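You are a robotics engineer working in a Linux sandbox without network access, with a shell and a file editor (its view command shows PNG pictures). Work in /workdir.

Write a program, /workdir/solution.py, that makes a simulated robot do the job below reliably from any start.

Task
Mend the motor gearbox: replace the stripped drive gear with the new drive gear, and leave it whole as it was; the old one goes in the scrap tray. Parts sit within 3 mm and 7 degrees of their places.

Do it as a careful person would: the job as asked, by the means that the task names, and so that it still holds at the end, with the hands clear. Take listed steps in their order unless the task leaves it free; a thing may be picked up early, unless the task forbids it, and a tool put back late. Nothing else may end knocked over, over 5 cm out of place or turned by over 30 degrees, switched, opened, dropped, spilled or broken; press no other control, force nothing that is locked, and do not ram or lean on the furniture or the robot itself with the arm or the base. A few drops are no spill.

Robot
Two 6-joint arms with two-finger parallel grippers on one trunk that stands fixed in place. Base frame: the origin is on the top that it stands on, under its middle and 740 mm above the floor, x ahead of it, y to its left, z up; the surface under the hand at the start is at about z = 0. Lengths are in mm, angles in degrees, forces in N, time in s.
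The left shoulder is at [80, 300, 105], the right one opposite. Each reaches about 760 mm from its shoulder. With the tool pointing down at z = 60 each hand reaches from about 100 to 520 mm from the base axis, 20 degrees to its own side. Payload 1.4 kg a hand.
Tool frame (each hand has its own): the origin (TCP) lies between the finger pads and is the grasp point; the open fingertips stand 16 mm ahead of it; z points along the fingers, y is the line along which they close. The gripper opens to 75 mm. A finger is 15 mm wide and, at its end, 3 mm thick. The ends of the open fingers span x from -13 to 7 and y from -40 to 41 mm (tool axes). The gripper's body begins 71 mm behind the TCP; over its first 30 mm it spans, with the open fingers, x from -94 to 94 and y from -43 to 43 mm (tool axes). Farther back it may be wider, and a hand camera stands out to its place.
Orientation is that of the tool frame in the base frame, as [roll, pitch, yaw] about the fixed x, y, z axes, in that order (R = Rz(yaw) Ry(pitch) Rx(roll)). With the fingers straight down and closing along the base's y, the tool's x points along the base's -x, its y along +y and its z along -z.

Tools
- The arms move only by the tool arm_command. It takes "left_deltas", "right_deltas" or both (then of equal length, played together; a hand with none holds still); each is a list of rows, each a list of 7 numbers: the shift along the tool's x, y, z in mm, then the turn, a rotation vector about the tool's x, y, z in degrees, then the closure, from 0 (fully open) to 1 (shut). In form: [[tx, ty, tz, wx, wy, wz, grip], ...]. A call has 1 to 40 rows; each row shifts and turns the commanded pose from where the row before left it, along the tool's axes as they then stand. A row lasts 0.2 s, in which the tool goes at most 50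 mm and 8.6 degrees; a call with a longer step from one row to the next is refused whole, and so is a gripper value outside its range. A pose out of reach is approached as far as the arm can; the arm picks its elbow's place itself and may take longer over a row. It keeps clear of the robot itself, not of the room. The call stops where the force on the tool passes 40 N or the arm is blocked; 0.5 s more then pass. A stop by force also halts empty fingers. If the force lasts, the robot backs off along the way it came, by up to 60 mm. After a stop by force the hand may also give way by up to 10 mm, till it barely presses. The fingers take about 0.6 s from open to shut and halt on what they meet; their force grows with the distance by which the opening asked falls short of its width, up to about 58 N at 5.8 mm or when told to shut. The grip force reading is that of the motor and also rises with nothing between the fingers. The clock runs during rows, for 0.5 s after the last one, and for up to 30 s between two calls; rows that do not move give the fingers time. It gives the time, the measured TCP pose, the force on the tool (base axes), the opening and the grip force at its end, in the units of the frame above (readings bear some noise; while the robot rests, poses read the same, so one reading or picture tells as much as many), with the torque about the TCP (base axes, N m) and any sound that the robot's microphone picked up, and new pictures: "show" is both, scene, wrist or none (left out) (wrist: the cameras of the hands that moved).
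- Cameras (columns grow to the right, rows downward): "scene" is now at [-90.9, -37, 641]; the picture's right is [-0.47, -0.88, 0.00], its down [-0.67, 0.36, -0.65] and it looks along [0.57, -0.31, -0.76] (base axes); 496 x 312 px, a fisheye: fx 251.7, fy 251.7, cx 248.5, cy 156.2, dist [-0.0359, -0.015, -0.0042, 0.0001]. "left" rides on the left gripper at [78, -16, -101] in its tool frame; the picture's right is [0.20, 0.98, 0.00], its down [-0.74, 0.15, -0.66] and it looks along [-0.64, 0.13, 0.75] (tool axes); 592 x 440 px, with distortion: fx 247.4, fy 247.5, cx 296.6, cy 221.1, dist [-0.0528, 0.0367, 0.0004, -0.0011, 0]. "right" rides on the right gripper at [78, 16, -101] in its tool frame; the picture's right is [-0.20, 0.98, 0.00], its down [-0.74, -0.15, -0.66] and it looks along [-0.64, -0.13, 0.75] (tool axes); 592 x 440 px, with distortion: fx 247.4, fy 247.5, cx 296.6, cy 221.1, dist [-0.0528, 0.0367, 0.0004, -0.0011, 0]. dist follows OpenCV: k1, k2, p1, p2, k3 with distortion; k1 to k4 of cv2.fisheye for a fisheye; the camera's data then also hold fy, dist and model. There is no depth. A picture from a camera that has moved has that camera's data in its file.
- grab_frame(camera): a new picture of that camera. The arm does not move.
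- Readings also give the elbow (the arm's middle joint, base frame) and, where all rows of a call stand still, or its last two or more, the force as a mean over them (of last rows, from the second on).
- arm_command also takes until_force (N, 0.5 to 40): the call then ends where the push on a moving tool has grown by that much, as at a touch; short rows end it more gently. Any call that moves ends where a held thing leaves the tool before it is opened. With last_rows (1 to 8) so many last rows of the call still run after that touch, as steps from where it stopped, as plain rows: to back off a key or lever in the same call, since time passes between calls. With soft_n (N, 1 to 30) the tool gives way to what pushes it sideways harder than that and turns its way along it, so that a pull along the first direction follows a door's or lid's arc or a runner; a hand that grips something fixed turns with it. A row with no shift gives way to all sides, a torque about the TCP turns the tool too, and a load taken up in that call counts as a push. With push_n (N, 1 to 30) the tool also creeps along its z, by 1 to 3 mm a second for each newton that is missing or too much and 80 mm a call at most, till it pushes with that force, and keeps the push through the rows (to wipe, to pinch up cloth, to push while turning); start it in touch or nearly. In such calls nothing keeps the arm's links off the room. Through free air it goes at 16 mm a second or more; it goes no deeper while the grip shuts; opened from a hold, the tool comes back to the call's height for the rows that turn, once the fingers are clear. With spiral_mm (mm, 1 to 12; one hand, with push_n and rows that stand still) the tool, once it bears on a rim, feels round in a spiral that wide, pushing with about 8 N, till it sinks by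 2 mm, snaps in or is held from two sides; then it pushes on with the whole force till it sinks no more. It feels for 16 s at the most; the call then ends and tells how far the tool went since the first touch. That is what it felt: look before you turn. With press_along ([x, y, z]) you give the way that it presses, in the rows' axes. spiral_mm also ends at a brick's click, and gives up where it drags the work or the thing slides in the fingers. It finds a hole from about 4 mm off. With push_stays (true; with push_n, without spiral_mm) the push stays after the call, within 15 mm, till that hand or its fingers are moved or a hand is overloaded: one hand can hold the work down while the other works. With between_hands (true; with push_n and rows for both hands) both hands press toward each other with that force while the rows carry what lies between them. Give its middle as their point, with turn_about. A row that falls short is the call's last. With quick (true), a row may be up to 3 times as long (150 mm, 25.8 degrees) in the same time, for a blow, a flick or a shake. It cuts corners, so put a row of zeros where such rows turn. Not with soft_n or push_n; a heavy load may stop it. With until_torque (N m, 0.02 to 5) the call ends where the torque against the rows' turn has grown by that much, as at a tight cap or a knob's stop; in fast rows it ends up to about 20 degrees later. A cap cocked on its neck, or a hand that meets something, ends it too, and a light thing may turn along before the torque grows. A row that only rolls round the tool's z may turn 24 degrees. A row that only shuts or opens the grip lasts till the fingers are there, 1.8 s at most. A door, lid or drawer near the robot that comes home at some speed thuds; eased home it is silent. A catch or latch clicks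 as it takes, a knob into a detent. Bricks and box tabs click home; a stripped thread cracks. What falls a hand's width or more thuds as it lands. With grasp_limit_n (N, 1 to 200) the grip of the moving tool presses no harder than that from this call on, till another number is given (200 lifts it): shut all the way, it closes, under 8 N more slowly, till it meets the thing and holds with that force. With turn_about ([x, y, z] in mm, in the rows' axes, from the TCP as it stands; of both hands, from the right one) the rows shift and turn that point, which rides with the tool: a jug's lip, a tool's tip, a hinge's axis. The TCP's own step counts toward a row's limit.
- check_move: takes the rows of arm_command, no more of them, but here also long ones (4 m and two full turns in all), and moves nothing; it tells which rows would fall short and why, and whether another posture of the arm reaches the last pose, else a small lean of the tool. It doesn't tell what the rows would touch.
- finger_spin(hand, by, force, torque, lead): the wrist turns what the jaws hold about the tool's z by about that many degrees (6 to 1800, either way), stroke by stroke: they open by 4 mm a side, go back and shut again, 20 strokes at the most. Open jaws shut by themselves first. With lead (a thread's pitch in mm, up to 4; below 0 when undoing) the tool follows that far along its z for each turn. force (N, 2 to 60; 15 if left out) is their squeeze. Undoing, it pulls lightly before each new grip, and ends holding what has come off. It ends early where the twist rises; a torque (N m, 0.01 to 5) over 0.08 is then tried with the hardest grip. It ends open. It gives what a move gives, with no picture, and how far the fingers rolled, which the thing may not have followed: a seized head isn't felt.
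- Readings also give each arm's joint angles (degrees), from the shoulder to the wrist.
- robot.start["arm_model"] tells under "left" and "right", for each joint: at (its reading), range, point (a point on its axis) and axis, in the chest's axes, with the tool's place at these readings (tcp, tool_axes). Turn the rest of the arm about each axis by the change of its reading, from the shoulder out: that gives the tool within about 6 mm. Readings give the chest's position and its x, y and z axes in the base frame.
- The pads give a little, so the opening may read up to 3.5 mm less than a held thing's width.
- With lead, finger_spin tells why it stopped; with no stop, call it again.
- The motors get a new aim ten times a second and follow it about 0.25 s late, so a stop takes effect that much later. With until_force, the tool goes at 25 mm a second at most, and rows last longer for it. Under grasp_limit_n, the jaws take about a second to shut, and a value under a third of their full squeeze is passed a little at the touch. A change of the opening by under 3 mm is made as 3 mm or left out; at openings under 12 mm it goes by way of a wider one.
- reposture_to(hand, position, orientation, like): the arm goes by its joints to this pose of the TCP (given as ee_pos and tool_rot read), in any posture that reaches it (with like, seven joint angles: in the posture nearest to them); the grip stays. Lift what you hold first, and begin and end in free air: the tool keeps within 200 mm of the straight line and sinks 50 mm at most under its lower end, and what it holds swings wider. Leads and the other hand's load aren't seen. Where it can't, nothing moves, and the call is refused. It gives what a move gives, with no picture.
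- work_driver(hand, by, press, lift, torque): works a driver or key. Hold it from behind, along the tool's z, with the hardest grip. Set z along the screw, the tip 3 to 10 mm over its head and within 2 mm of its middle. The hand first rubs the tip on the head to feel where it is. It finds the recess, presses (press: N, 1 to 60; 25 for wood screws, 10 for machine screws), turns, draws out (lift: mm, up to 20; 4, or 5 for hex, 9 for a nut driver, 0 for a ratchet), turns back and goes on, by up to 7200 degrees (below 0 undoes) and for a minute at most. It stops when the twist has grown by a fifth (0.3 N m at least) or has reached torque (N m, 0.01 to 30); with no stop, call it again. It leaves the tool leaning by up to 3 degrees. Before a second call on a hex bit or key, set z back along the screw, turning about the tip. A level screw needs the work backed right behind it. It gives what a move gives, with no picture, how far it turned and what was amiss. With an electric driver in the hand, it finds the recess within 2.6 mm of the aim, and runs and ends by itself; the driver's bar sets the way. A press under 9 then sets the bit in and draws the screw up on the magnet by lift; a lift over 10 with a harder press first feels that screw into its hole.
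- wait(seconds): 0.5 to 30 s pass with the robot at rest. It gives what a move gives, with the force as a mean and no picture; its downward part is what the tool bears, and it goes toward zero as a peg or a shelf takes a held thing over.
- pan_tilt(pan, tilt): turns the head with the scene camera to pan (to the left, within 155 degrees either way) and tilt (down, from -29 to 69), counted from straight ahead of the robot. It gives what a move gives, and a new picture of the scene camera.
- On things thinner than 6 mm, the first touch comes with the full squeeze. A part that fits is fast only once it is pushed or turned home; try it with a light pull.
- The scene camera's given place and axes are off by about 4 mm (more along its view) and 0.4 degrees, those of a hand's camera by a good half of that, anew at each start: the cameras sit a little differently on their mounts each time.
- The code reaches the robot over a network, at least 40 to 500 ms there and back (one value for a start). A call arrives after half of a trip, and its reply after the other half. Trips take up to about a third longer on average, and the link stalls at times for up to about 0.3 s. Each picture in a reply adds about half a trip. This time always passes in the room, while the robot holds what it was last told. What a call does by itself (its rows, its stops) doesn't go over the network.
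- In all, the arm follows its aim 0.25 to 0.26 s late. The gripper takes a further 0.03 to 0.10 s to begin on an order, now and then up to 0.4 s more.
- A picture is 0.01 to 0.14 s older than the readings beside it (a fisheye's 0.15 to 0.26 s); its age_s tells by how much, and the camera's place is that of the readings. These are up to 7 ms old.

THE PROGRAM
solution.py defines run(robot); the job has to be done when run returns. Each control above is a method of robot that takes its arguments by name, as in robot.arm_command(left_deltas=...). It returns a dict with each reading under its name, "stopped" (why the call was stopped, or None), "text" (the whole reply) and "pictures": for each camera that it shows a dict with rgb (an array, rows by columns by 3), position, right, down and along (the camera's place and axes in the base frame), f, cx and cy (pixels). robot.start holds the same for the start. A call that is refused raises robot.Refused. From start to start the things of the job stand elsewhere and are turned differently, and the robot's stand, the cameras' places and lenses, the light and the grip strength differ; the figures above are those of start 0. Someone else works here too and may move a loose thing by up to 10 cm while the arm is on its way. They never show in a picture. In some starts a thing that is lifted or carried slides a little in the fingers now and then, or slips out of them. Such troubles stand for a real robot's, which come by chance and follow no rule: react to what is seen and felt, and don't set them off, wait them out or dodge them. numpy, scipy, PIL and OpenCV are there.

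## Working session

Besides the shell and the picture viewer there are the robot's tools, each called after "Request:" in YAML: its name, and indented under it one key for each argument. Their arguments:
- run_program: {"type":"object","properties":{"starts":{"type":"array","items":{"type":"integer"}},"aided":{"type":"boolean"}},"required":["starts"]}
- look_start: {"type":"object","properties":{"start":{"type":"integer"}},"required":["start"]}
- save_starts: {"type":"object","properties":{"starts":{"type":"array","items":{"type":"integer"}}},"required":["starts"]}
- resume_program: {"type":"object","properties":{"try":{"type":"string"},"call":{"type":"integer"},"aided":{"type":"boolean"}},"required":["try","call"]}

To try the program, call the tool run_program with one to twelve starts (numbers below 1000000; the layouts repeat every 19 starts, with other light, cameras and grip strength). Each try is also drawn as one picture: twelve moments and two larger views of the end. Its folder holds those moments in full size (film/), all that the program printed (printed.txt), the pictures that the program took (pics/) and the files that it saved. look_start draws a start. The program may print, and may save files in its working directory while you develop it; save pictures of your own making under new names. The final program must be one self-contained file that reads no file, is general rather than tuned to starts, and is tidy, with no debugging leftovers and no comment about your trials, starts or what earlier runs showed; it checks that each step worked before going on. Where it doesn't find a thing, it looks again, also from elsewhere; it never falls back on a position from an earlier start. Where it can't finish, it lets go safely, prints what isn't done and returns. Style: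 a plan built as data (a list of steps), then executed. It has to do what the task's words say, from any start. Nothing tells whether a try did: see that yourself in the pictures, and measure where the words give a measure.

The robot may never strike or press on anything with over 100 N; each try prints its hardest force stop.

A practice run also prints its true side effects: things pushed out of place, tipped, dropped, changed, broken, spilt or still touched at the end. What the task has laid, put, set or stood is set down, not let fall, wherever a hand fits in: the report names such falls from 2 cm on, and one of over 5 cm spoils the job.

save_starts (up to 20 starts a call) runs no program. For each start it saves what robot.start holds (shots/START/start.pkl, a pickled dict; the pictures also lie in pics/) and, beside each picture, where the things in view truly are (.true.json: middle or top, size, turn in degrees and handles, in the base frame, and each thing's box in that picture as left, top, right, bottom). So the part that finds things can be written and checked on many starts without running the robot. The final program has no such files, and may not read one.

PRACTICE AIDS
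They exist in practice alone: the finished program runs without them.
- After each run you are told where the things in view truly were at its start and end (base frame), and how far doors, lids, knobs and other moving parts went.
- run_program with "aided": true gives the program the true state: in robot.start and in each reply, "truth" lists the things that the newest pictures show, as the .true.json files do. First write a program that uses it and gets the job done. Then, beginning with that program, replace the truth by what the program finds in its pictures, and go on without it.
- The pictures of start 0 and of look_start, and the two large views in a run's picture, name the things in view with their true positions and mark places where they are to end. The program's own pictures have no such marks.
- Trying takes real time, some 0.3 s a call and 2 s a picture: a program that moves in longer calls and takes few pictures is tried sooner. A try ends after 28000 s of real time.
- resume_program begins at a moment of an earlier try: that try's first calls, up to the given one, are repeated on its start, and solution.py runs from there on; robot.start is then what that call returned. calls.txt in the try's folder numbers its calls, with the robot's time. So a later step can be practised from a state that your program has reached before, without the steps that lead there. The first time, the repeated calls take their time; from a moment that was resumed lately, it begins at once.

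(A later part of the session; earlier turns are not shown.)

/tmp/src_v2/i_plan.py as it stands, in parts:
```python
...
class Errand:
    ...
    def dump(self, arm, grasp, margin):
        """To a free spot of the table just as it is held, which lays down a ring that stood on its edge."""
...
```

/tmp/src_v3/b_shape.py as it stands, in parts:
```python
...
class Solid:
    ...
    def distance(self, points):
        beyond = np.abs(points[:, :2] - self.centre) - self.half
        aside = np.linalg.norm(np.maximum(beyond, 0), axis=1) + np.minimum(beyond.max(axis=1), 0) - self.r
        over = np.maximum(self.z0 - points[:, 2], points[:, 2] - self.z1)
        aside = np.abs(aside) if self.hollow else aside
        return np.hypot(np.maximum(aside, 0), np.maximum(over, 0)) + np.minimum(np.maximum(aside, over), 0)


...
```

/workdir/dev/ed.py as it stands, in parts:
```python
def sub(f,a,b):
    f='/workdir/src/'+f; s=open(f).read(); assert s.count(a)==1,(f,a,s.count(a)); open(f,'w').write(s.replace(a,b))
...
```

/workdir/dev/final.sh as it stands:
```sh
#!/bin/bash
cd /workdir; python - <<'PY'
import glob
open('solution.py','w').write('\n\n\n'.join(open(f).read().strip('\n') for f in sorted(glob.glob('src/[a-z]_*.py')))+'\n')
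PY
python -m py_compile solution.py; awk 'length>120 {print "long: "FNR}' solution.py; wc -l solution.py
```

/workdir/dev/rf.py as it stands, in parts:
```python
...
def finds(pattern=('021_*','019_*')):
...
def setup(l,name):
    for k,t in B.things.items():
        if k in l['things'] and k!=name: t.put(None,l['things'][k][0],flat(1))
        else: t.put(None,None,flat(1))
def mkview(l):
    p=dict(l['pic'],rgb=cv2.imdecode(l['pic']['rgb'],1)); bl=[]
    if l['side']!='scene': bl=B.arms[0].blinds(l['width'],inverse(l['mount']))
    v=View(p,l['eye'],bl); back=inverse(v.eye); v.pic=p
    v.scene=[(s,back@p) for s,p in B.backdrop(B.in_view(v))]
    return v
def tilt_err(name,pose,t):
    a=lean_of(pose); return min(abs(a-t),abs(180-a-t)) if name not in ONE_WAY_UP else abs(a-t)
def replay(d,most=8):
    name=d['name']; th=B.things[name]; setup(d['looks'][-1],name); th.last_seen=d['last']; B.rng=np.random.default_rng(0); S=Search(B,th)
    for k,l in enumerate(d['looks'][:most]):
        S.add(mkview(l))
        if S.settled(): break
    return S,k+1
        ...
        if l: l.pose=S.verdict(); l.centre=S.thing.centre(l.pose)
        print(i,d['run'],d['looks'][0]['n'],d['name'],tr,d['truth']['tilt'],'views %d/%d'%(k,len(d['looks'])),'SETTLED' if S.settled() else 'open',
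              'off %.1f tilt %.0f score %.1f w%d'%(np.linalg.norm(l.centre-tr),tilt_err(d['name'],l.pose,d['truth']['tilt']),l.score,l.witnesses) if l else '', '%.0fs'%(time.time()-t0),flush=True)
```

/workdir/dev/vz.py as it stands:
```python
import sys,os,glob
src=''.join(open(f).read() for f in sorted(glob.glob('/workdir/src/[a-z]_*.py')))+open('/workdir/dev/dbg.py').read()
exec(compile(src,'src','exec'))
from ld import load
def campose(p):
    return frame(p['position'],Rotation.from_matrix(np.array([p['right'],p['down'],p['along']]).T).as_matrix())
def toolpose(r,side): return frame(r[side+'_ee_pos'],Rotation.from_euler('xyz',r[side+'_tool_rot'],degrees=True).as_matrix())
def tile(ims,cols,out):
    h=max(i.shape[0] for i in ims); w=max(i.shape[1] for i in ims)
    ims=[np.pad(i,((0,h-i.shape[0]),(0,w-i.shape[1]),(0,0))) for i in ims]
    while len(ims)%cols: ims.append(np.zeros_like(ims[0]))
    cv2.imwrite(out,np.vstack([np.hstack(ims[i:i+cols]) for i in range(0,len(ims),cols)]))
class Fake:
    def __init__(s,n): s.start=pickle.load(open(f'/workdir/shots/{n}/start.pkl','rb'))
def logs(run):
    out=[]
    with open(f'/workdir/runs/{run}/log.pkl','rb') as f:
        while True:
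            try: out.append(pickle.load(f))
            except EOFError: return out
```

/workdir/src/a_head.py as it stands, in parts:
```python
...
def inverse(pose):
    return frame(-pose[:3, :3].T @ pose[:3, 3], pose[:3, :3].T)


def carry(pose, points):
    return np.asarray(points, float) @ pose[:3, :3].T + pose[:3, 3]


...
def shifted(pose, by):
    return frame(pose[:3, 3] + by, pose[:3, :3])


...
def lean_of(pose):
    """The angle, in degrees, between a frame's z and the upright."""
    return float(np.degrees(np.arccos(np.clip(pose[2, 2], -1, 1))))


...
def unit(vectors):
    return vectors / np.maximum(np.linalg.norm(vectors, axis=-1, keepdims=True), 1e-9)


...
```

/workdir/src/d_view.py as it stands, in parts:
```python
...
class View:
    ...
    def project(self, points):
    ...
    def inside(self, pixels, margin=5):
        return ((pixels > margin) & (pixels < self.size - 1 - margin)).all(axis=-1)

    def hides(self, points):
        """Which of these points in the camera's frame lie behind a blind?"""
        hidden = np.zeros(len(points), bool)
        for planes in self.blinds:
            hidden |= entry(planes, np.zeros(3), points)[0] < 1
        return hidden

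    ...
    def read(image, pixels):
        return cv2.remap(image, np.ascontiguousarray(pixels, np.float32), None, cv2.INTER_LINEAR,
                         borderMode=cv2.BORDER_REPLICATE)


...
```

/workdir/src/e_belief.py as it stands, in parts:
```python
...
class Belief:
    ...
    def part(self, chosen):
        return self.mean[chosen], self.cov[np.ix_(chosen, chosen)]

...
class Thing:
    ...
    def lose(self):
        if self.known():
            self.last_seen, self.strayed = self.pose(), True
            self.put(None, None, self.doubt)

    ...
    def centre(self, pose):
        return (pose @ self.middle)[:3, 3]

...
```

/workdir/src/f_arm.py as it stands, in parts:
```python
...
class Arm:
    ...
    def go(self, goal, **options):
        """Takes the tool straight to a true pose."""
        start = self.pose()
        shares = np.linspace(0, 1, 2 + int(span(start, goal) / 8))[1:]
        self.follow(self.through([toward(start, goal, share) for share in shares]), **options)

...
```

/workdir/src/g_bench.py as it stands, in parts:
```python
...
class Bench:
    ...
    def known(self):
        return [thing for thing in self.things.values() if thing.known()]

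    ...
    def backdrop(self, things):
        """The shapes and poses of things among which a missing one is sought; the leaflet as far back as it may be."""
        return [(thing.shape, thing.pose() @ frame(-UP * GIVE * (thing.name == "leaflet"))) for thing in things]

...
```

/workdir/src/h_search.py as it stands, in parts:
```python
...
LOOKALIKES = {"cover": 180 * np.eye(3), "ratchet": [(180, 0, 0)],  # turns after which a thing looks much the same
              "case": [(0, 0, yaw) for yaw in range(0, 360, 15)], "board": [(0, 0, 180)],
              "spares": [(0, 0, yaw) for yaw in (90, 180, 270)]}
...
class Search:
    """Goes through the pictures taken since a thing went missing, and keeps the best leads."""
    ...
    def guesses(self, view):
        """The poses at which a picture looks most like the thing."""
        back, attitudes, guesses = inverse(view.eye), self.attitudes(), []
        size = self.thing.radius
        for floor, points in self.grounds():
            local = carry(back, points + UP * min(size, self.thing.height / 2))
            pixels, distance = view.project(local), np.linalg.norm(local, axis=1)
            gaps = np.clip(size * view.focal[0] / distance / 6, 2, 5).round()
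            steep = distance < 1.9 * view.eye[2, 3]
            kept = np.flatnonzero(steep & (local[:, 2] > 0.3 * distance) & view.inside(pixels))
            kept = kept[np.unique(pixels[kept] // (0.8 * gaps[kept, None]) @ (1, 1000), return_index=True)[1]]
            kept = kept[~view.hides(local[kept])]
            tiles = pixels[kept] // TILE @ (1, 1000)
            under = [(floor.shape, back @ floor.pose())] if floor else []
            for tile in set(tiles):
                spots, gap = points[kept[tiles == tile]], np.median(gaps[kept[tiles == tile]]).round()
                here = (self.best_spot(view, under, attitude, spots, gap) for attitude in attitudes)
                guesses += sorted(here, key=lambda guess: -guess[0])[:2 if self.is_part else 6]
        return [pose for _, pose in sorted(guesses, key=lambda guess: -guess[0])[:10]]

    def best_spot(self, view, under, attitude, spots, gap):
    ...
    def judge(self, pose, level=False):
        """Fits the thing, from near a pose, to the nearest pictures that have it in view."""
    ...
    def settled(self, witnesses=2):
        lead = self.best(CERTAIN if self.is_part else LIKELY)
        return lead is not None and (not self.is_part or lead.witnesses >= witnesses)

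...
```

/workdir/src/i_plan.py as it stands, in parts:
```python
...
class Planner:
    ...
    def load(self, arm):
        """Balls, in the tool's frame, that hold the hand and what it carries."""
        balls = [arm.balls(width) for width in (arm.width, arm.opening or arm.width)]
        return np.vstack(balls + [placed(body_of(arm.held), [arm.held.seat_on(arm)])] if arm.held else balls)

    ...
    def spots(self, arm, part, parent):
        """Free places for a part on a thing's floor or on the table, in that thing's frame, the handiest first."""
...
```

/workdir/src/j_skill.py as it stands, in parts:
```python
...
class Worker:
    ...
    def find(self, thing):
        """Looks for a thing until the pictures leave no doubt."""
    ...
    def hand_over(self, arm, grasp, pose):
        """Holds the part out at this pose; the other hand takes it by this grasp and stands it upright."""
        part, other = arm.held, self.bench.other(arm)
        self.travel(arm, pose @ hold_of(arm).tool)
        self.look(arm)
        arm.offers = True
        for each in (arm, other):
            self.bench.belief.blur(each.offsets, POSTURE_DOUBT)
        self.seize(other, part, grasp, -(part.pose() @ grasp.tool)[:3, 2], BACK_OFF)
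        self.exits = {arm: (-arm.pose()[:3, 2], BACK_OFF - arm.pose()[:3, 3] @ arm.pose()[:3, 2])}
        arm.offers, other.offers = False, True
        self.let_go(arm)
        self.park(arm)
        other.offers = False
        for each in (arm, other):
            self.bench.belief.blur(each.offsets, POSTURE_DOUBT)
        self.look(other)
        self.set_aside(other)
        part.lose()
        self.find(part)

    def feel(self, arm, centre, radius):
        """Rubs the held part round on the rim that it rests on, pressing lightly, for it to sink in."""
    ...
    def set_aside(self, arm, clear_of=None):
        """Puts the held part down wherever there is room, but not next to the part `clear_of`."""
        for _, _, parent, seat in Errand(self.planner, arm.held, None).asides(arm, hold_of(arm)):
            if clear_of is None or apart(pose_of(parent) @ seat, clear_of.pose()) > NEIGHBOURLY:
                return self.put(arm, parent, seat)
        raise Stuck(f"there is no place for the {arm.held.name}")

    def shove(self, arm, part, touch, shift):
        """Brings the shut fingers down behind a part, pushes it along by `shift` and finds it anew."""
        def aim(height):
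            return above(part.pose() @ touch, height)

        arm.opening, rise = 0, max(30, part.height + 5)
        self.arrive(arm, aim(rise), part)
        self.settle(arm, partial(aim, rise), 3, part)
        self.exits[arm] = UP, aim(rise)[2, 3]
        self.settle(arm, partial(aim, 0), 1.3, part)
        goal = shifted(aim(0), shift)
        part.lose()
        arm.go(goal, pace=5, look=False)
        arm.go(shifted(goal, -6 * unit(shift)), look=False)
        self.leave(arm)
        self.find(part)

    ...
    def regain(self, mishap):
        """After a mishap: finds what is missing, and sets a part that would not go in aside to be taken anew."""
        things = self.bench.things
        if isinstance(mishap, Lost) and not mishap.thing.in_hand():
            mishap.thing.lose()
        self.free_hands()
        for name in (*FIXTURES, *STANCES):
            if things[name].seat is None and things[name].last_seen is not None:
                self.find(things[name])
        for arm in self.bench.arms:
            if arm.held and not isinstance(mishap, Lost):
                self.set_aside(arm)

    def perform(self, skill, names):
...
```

View /tmp/m.png

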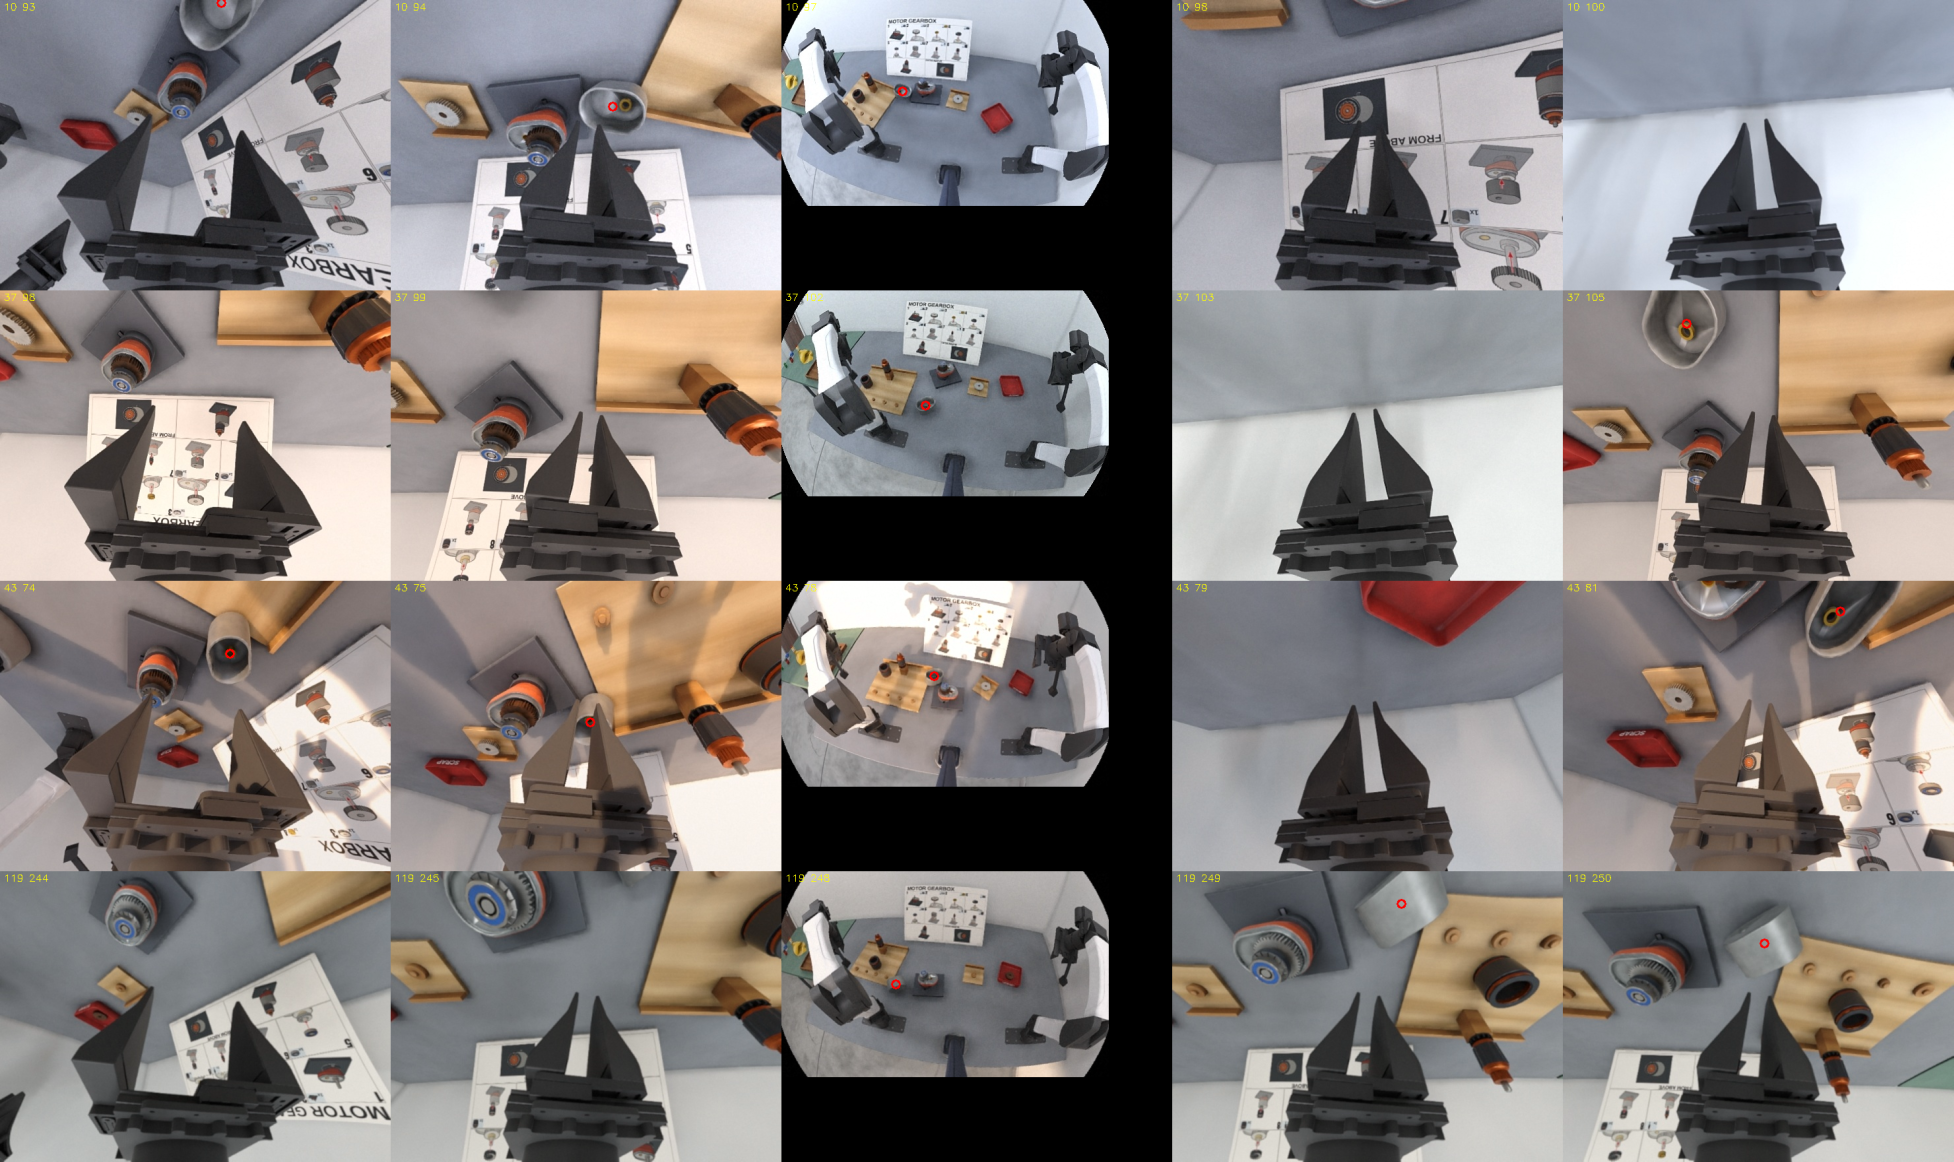

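```bash
cd /workdir/dev; export OMP_NUM_THREADS=1; export PYTHONPATH=.:$PYTHONPATH; cat > cg2.py <<'EOF'
from rf import *
F=finds()
for i in map(int,sys.argv[1:]):
    d=F[i]; th=B.things[d['name']]; setup(d['looks'][-1],d['name']); th.last_seen=None
    t=d['truth']; tr=np.array(t['centre'])
    for l in d['looks'][:7]:
        S=Search(B,th); v=mkview(l); S.views.append(v)
        loc=carry(inverse(v.eye),tr)
        if loc[2]<30 or not v.inside(v.project(loc)): continue
        got=[]; bs=S.best_spot
        def spy(*a): r=bs(*a); got.append(r); return r
        S.best_spot=spy; G=S.guesses(v); got.sort(key=lambda r:-r[0])
        near=[(k,round(float(s),2),round(lean_of(p)),round(float((L:=S.judge(p)).score),1),round(float(np.linalg.norm(L.centre-tr)))) for k,(s,p) in list((k,r) for k,r in enumerate(got) if np.linalg.norm(th.centre(r[1])-tr)<18)[:3]]
        print(i,l['n'],l['side'],'dist from last %.0f'%np.linalg.norm((d['last'][:3,3]-tr)[:2]),'top',[(round(float(s),2),int(np.linalg.norm((d['last']-p)[:2,3]))) for s,p in got[:12:2]],'near',near,'in10',any(np.linalg.norm(th.centre(p)-tr)<18 for p in G),flush=True)
EOF
(python cg2.py 10 37 > c0.txt 2>&1 & python cg2.py 43 119 114 > c1.txt 2>&1; wait); cat c0.txt c1.txt
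```

```text
10 94 left dist from last 109 top [(1.65, 336), (1.6, 55), (1.54, 47), (1.49, 94), (1.45, 105), (1.44, 53)] near [(54, 1.14, 90, -1.4, 16), (76, 1.1, 0, 1.0, 7), (90, 1.06, 0, 1.7, 16)] in10 False
10 97 scene dist from last 109 top [(1.89, 346), (1.83, 341), (1.78, 583), (1.75, 328), (1.7, 332), (1.69, 620)] near [] in10 False
10 102 left dist from last 109 top [(1.75, 16), (1.65, 8), (1.59, 27), (1.56, 6), (1.54, 1), (1.47, 48)] near [(38, 1.29, 90, -2.6, 7), (52, 1.24, 90, -3.2, 9), (154, 1.02, 0, -0.9, 9)] in10 False
10 103 left dist from last 109 top [(1.85, 154), (1.61, 347), (1.55, 347), (1.52, 154), (1.41, 177), (1.38, 250)] near [(504, 0.67, 0, 4.3, 10), (689, 0.61, 90, -1.2, 14), (703, 0.6, 90, -1.4, 6)] in10 False
37 102 scene dist from last 193 top [(1.96, 382), (1.92, 395), (1.81, 382), (1.75, 382), (1.74, 503), (1.73, 399)] near [] in10 False
37 105 left dist from last 193 top [(1.58, 93), (1.44, 193), (1.31, 131), (1.28, 131), (1.22, 132), (1.2, 190)] near [(18, 1.12, 0, 2.4, 2), (72, 0.96, 0, 3.1, 2), (82, 0.93, 180, 5.6, 2)] in10 False
37 106 left dist from last 193 top [(1.65, 136), (1.47, 167), (1.42, 167), (1.37, 146), (1.34, 187), (1.22, 105)] near [(22, 1.1, 0, -0.8, 13), (39, 0.97, 180, 1.0, 4), (42, 0.96, 180, 6.0, 4)] in10 False
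43 74 left dist from last 113 top [(1.69, 201), (1.49, 197), (1.33, 243), (1.26, 235), (1.25, 101), (1.24, 185)] near [(51, 1.08, 180, -1.7, 12), (146, 0.93, 180, -0.6, 14), (243, 0.86, 180, 3.9, 5)] in10 False
43 75 left dist from last 113 top [(1.73, 127), (1.49, 2), (1.39, 8), (1.37, 119), (1.32, 302), (1.29, 35)] near [(997, 0.43, 180, 0.2, 14), (1366, 0.32, 180, 0.8, 10)] in10 False
43 78 scene dist from last 113 top [(2.0, 334), (1.91, 372), (1.84, 379), (1.77, 285), (1.73, 94), (1.69, 282)] near [(8, 1.73, 90, -0.6, 23), (28, 1.55, 90, -0.8, 25), (173, 1.07, 90, -1.5, 19)] in10 True
43 81 left dist from last 113 top [(1.82, 109), (1.43, 72), (1.39, 106), (1.35, 198), (1.33, 83), (1.32, 187)] near [(0, 1.82, 180, 2.4, 5), (5, 1.39, 90, -2.8, 14), (8, 1.33, 90, -2.7, 14)] in10 True
119 248 scene dist from last 260 top [(1.98, 344), (1.84, 364), (1.79, 602), (1.75, 343), (1.73, 404), (1.72, 325)] near [] in10 False
119 249 left dist from last 260 top [(1.97, 298), (1.63, 333), (1.42, 280), (1.31, 250), (1.3, 284), (1.28, 201)] near [(5, 1.33, 90, 1.3, 3), (8, 1.3, 90, 1.0, 3), (9, 1.29, 90, 0.9, 3)] in10 True
119 250 left dist from last 260 top [(2.08, 261), (1.69, 270), (1.58, 27), (1.41, 85), (1.4, 88), (1.31, 52)] near [(25, 1.19, 90, -0.4, 3), (43, 1.13, 90, -0.5, 3), (51, 1.1, 90, -0.5, 3)] in10 False
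119 251 left dist from last 260 top [(1.34, 335), (1.19, 196), (1.19, 283), (1.17, 225), (1.14, 233), (1.12, 337)] near [(3, 1.19, 90, -1.5, 3), (4, 1.19, 90, -1.5, 3), (28, 1.0, 90, -0.8, 3)] in10 True
119 252 left dist from last 260 top [(1.86, 65), (1.83, 98), (1.72, 74), (1.71, 76), (1.68, 293), (1.64, 377)] near [(83, 1.1, 90, -1.9, 4), (86, 1.1, 90, -1.9, 4), (91, 1.08, 90, 3.1, 2)] in10 False
114 172 left dist from last 29 top [(1.97, 133), (1.58, 118), (1.56, 164), (1.54, 164), (1.51, 115), (1.44, 160)] near [(42, 1.15, 90, 0.8, 2), (62, 1.1, 90, 1.9, 3), (85, 1.02, 90, -3.0, 15)] in10 False
114 173 left dist from last 29 top [(1.55, 137), (1.52, 66), (1.45, 147), (1.43, 106), (1.41, 166), (1.38, 127)] near [(261, 0.85, 90, -1.6, 17), (280, 0.83, 0, -1.6, 10), (298, 0.81, 90, 1.0, 5)] in10 False
114 176 scene dist from last 29 top [(1.86, 249), (1.79, 263), (1.72, 261), (1.69, 421), (1.69, 264), (1.66, 428)] near [] in10 False
114 177 left dist from last 29 top [(1.5, 212), (1.31, 142), (1.27, 115), (1.24, 177), (1.22, 89), (1.17, 96)] near [(87, 0.89, 90, 0.3, 4), (110, 0.85, 90, 0.9, 7), (118, 0.84, 0, -3.5, 10)] in10 False
114 178 left dist from last 29 top [(1.66, 174), (1.46, 2), (1.31, 37), (1.29, 254), (1.27, 50), (1.23, 262)] near [(2, 1.46, 90, 2.9, 5), (50, 1.01, 90, 5.1, 4), (57, 0.99, 0, -1.9, 10)] in10 True
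```

```bash
cd /workdir/dev; export OMP_NUM_THREADS=1; export PYTHONPATH=.:$PYTHONPATH; cat > cg3.py <<'EOF'
from rf import *
F=finds(); out=[]
sel=[i for i,d in enumerate(F) if d['truth'] and len(d['looks'])>3 and d['truth']['centre'][2]>0 and d['truth']['centre'][2]<70]
print(len(sel))
for i in sel[int(sys.argv[1])::2]:
    d=F[i]; th=B.things[d['name']]; setup(d['looks'][-1],d['name']); th.last_seen=None
    t=d['truth']; tr=np.array(t['centre']); n=0
    for l in d['looks'][:8]:
        S=Search(B,th); v=mkview(l); S.views.append(v)
        loc=carry(inverse(v.eye),tr)
        if loc[2]<30 or not v.inside(v.project(loc)) or v.hides(loc[None])[0] or n>=3: continue
        n+=1; got=[]; bs=S.best_spot
        def spy(view,under,att,spots,gap): r=bs(view,under,att,spots,gap); got.append((*r,tuple(spots[0]))); return r
        S.best_spot=spy; S.guesses(v)
        out.append(dict(i=i,n=l['n'],side=l['side'],got=got))
    pickle.dump(out,open('/tmp/cg%s.pkl'%sys.argv[1],'wb'))
EOF
(python cg3.py 0 > c0.txt 2>&1 & python cg3.py 1 > c1.txt 2>&1; wait); cat c0.txt c1.txt
```

```text
44
44
```

```bash
cd /workdir/dev; export OMP_NUM_THREADS=1; export PYTHONPATH=.:$PYTHONPATH; cat > cg4.py <<'EOF'
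from rf import *
import collections
F=finds(); D=pickle.load(open('/tmp/cg0.pkl','rb'))+pickle.load(open('/tmp/cg1.pkl','rb'))
def gaps(th,pose,back):
    skin = carry(pose, th.outline); core = th.centre(pose) + (skin - th.centre(pose)) / 4
    g = [(skin[:, 2].min(), core[:, 2].mean())]
    for shape, place in back:
        local = [carry(inverse(place), points) for points in (skin, core)]
        g += [(solid.distance(local[0]).min(), solid.distance(local[1]).mean()) for solid in shape]
    return np.min(g,axis=0)
R=collections.defaultdict(list)
for e in D:
    d=F[e['i']]; th=B.things[d['name']]; setup(d['looks'][-1],d['name']); tr=np.array(d['truth']['centre']); back=B.backdrop(B.known())
    tol=18 if th.height>20 else 9
    tiles=collections.defaultdict(list)
    for s,p,k in e['got']: tiles[k].append((s,p))
    def top(n): return sorted((g for v in tiles.values() for g in sorted(v,key=lambda g:-g[0])[:n]),key=lambda g:-g[0])
    def rank(G): return next((k for k,(s,p) in enumerate(G) if np.linalg.norm(th.centre(p)-tr)<tol),999)
    base=top(2)[:150]; ok=[g for g in base if gaps(th,g[1],back)[1]>-1]; ok2=[g for g in base if gaps(th,g[1],back)[0]>-8]
    def nms(G,r,m):
        out=[]
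        for g in G:
            if sum(np.linalg.norm(th.centre(g[1])-th.centre(o[1]))<r for o in out)<m: out.append(g)
        return out
    def prior(G,k): return sorted(G,key=lambda g:-g[0]+k*max(0,np.linalg.norm((th.centre(g[1])-d['last'][:3,3])[:2])-150))
    V={'base':base,'inner':ok,'outer':ok2,'nms':nms(base,th.radius,2),'prior':prior(base,0.002),'outer+prior':prior(ok2,0.002),'all':nms(prior(ok2,0.002),th.radius,2)}
    for k,G in V.items(): R[k].append((d['name'],e['side']=='scene',rank(G)))
for k,r in R.items():
    print('%-12s'%k,*['%s %s'%(lab,[sum(x[2]<n for x in r if f(x)) for n in (5,10,16,25,150)]+[sum(f(x) for x in r)]) for lab,f in (('cover',lambda x:x[0]=='cover' and not x[1]),('other',lambda x:x[0]!='cover' and not x[1]),('scene',lambda x:x[1]))])
EOF
python cg4.py
```

```text
base         cover [8, 12, 14, 16, 20, 23] other [70, 72, 73, 74, 74, 89] scene [4, 5, 6, 9, 10, 20]
inner        cover [8, 12, 14, 17, 20, 23] other [70, 72, 73, 74, 74, 89] scene [4, 5, 6, 9, 10, 20]
outer        cover [8, 12, 14, 16, 20, 23] other [70, 72, 73, 74, 74, 89] scene [4, 5, 6, 9, 10, 20]
nms          cover [9, 12, 15, 17, 17, 23] other [69, 72, 73, 73, 73, 89] scene [4, 5, 6, 9, 10, 20]
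prior        cover [8, 11, 14, 19, 20, 23] other [70, 72, 73, 74, 74, 89] scene [7, 9, 9, 9, 10, 20]
outer+prior  cover [8, 11, 14, 19, 20, 23] other [70, 72, 73, 74, 74, 89] scene [7, 9, 9, 9, 10, 20]
all          cover [9, 12, 15, 17, 17, 23] other [69, 72, 73, 73, 73, 89] scene [7, 9, 9, 9, 10, 20]
```

```bash
cd /workdir/dev; export OMP_NUM_THREADS=1; export PYTHONPATH=.:$PYTHONPATH; cat > cw.py <<'EOF'
from rf import *
F=finds(); sel=[i for i,d in enumerate(F) if d['truth'] and len(d['looks'])>3 and 0<d['truth']['centre'][2]<70 and d['name']=='cover' and i not in (266,267,272,277)]
for f in sys.argv[2:]: exec(open(f).read())
for i in sel[int(sys.argv[1])::2]:
    d=F[i]; t0=time.time(); S,k=replay(d,8); tr=np.array(d['truth']['centre']); l=S.leads[0] if S.leads else None
    print(i,d['run'],tr,d['truth']['tilt'],'views %d/%d'%(k,len(d['looks'])),'SETTLED' if S.settled() else 'open',
          [(round(float(np.linalg.norm(l.centre-tr))),round(tilt_err('cover',l.pose,d['truth']['tilt'])),round(float(l.score),1)) for l in S.leads],'%.0fs'%(time.time()-t0),flush=True)
EOF
python - <<'EOF'
from ed import *
sub('h_search.py','''        return [pose for _, pose in sorted(guesses, key=lambda guess: -guess[0])[:10]]
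''','''        guesses.sort(key=lambda guess: self.remoteness(guess[1]) - guess[0])
        return [pose for _, pose in guesses[:24 if self.thing.name == "cover" else 10]]  # it is as grey as the table

    def remoteness(self, pose):
        """What a guess loses by being far from where the thing was last seen."""
        last = pose if self.thing.last_seen is None else self.thing.last_seen
        return 0.002 * max(0, np.linalg.norm((pose - last)[:2, 3]) - 150)
''')
sub('j_skill.py','''            if arm.held and not isinstance(mishap, Lost):
                self.set_aside(arm)
''','''            if (part := arm.held) and not isinstance(mishap, Lost):
                self.set_aside(arm)
                if part.name in LOOKALIKES and self.failures > 1:  # it may have been taken the wrong way round
                    part.lose()
                    self.find(part)
''')
sub('j_skill.py','''        part.lose()
        arm.go(goal, pace=5, look=False)
''','''        part.lose()
        part.last_seen = shifted(part.last_seen, shift)
        arm.go(shifted(goal, 8 * unit(shift)), pace=5, look=False)
''')
sub('j_skill.py','''        arm.go(shifted(goal, -6 * unit(shift)), look=False)
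''','''        arm.go(goal, look=False)
''')
EOF
sed -n '/def shove/,/def next_step/p' ../src/j_skill.py
(python cw.py 0 > c0.txt 2>&1 & python cw.py 1 > c1.txt 2>&1; wait); sort -n c0.txt c1.txt
```

```text
    def shove(self, arm, part, touch, shift):
        """Brings the shut fingers down behind a part, pushes it along by `shift` and finds it anew."""
        def aim(height):
            return above(part.pose() @ touch, height)

        arm.opening, rise = 0, max(30, part.height + 5)
        self.arrive(arm, aim(rise), part)
        self.settle(arm, partial(aim, rise), 3, part)
        self.exits[arm] = UP, aim(rise)[2, 3]
        self.settle(arm, partial(aim, 0), 1.3, part)
        goal = shifted(aim(0), shift)
        part.lose()
        part.last_seen = shifted(part.last_seen, shift)
        arm.go(shifted(goal, 8 * unit(shift)), pace=5, look=False)
        arm.go(goal, look=False)
        self.leave(arm)
        self.find(part)

    def next_step(self, part, target):
10 017_start29 [337. 252.  37.] 157 views 2/10 SETTLED [(3, 0, 12.5), (238, 66, -0.2), (283, 67, -0.5), (252, 149, -1.5)] 41s
37 017_start33 [220. 159.  24.] 180 views 6/6 SETTLED [(4, 1, 11.5), (231, 84, 2.8), (238, 143, -2.8), (202, 169, -2.8)] 119s
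43 017_start34 [338. 108.  30.] 171 views 5/5 SETTLED [(3, 0, 8.2), (345, 81, 1.6), (281, 8, 1.5), (127, 168, -1.2)] 102s
113 021_start55 [314. 295.  33.] 17 views 4/4 SETTLED [(4, 1, 21.2), (260, 147, 0.6), (420, 162, 0.2), (138, 29, -1.8)] 87s
114 021_start55 [320. 276.  28.] 90 views 2/5 SETTLED [(3, 0, 9.8), (171, 10, 1.1), (142, 85, 0.5), (321, 1, -0.0)] 36s
119 021_start56 [225. 273.  30.] 93 views 7/7 SETTLED [(2, 1, 7.1), (318, 25, -2.9), (307, 5, -6.1), (293, 33, -8.1)] 165s
177 023_start74 [331. 303.  37.] 90 views 4/4 SETTLED [(1, 1, 8.3), (178, 56, 2.1), (185, 5, -3.3), (206, 4, -3.8)] 105s
```

```bash
cd /workdir; dev/final.sh; python -c "
import runpy; m=runpy.run_path('solution.py'); print(m['run'])"; python -m pyflakes solution.py 2>/dev/null; cp solution.py old/solution_v3.py; rm -rf old/src_v3; cp -r src old/src_v3; grep -n -i "start [0-9]\|debug\|trial\|earlier run\|truth\|pickle\|open(" solution.py
```

```text
2158 solution.py
<function run at 0x7f32a2e82c00>
538:    """The likeliest parameters within the whole doubt `cov`, by narrowing random trials."""
552:        trials = rng.standard_normal((1200, len(mean))) @ np.linalg.cholesky(spread).T
553:        trials[0] = 0
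554:        moves = (trials @ motion.T).reshape(len(trials), -1, 2)
555:        off = values + trials - mean
557:        best = trials[np.argsort(-score)[:40]]
805:        """What takes the readings to the truth: joint offsets, a frame before the arm and one after it."""
1151:        trial = self.fit(camera, view, things)[1], self.belief.mean, self.belief.cov
1153:        return trial
1167:                fit, self.belief.mean, self.belief.cov = max(better, key=lambda trial: trial[0].score())
```

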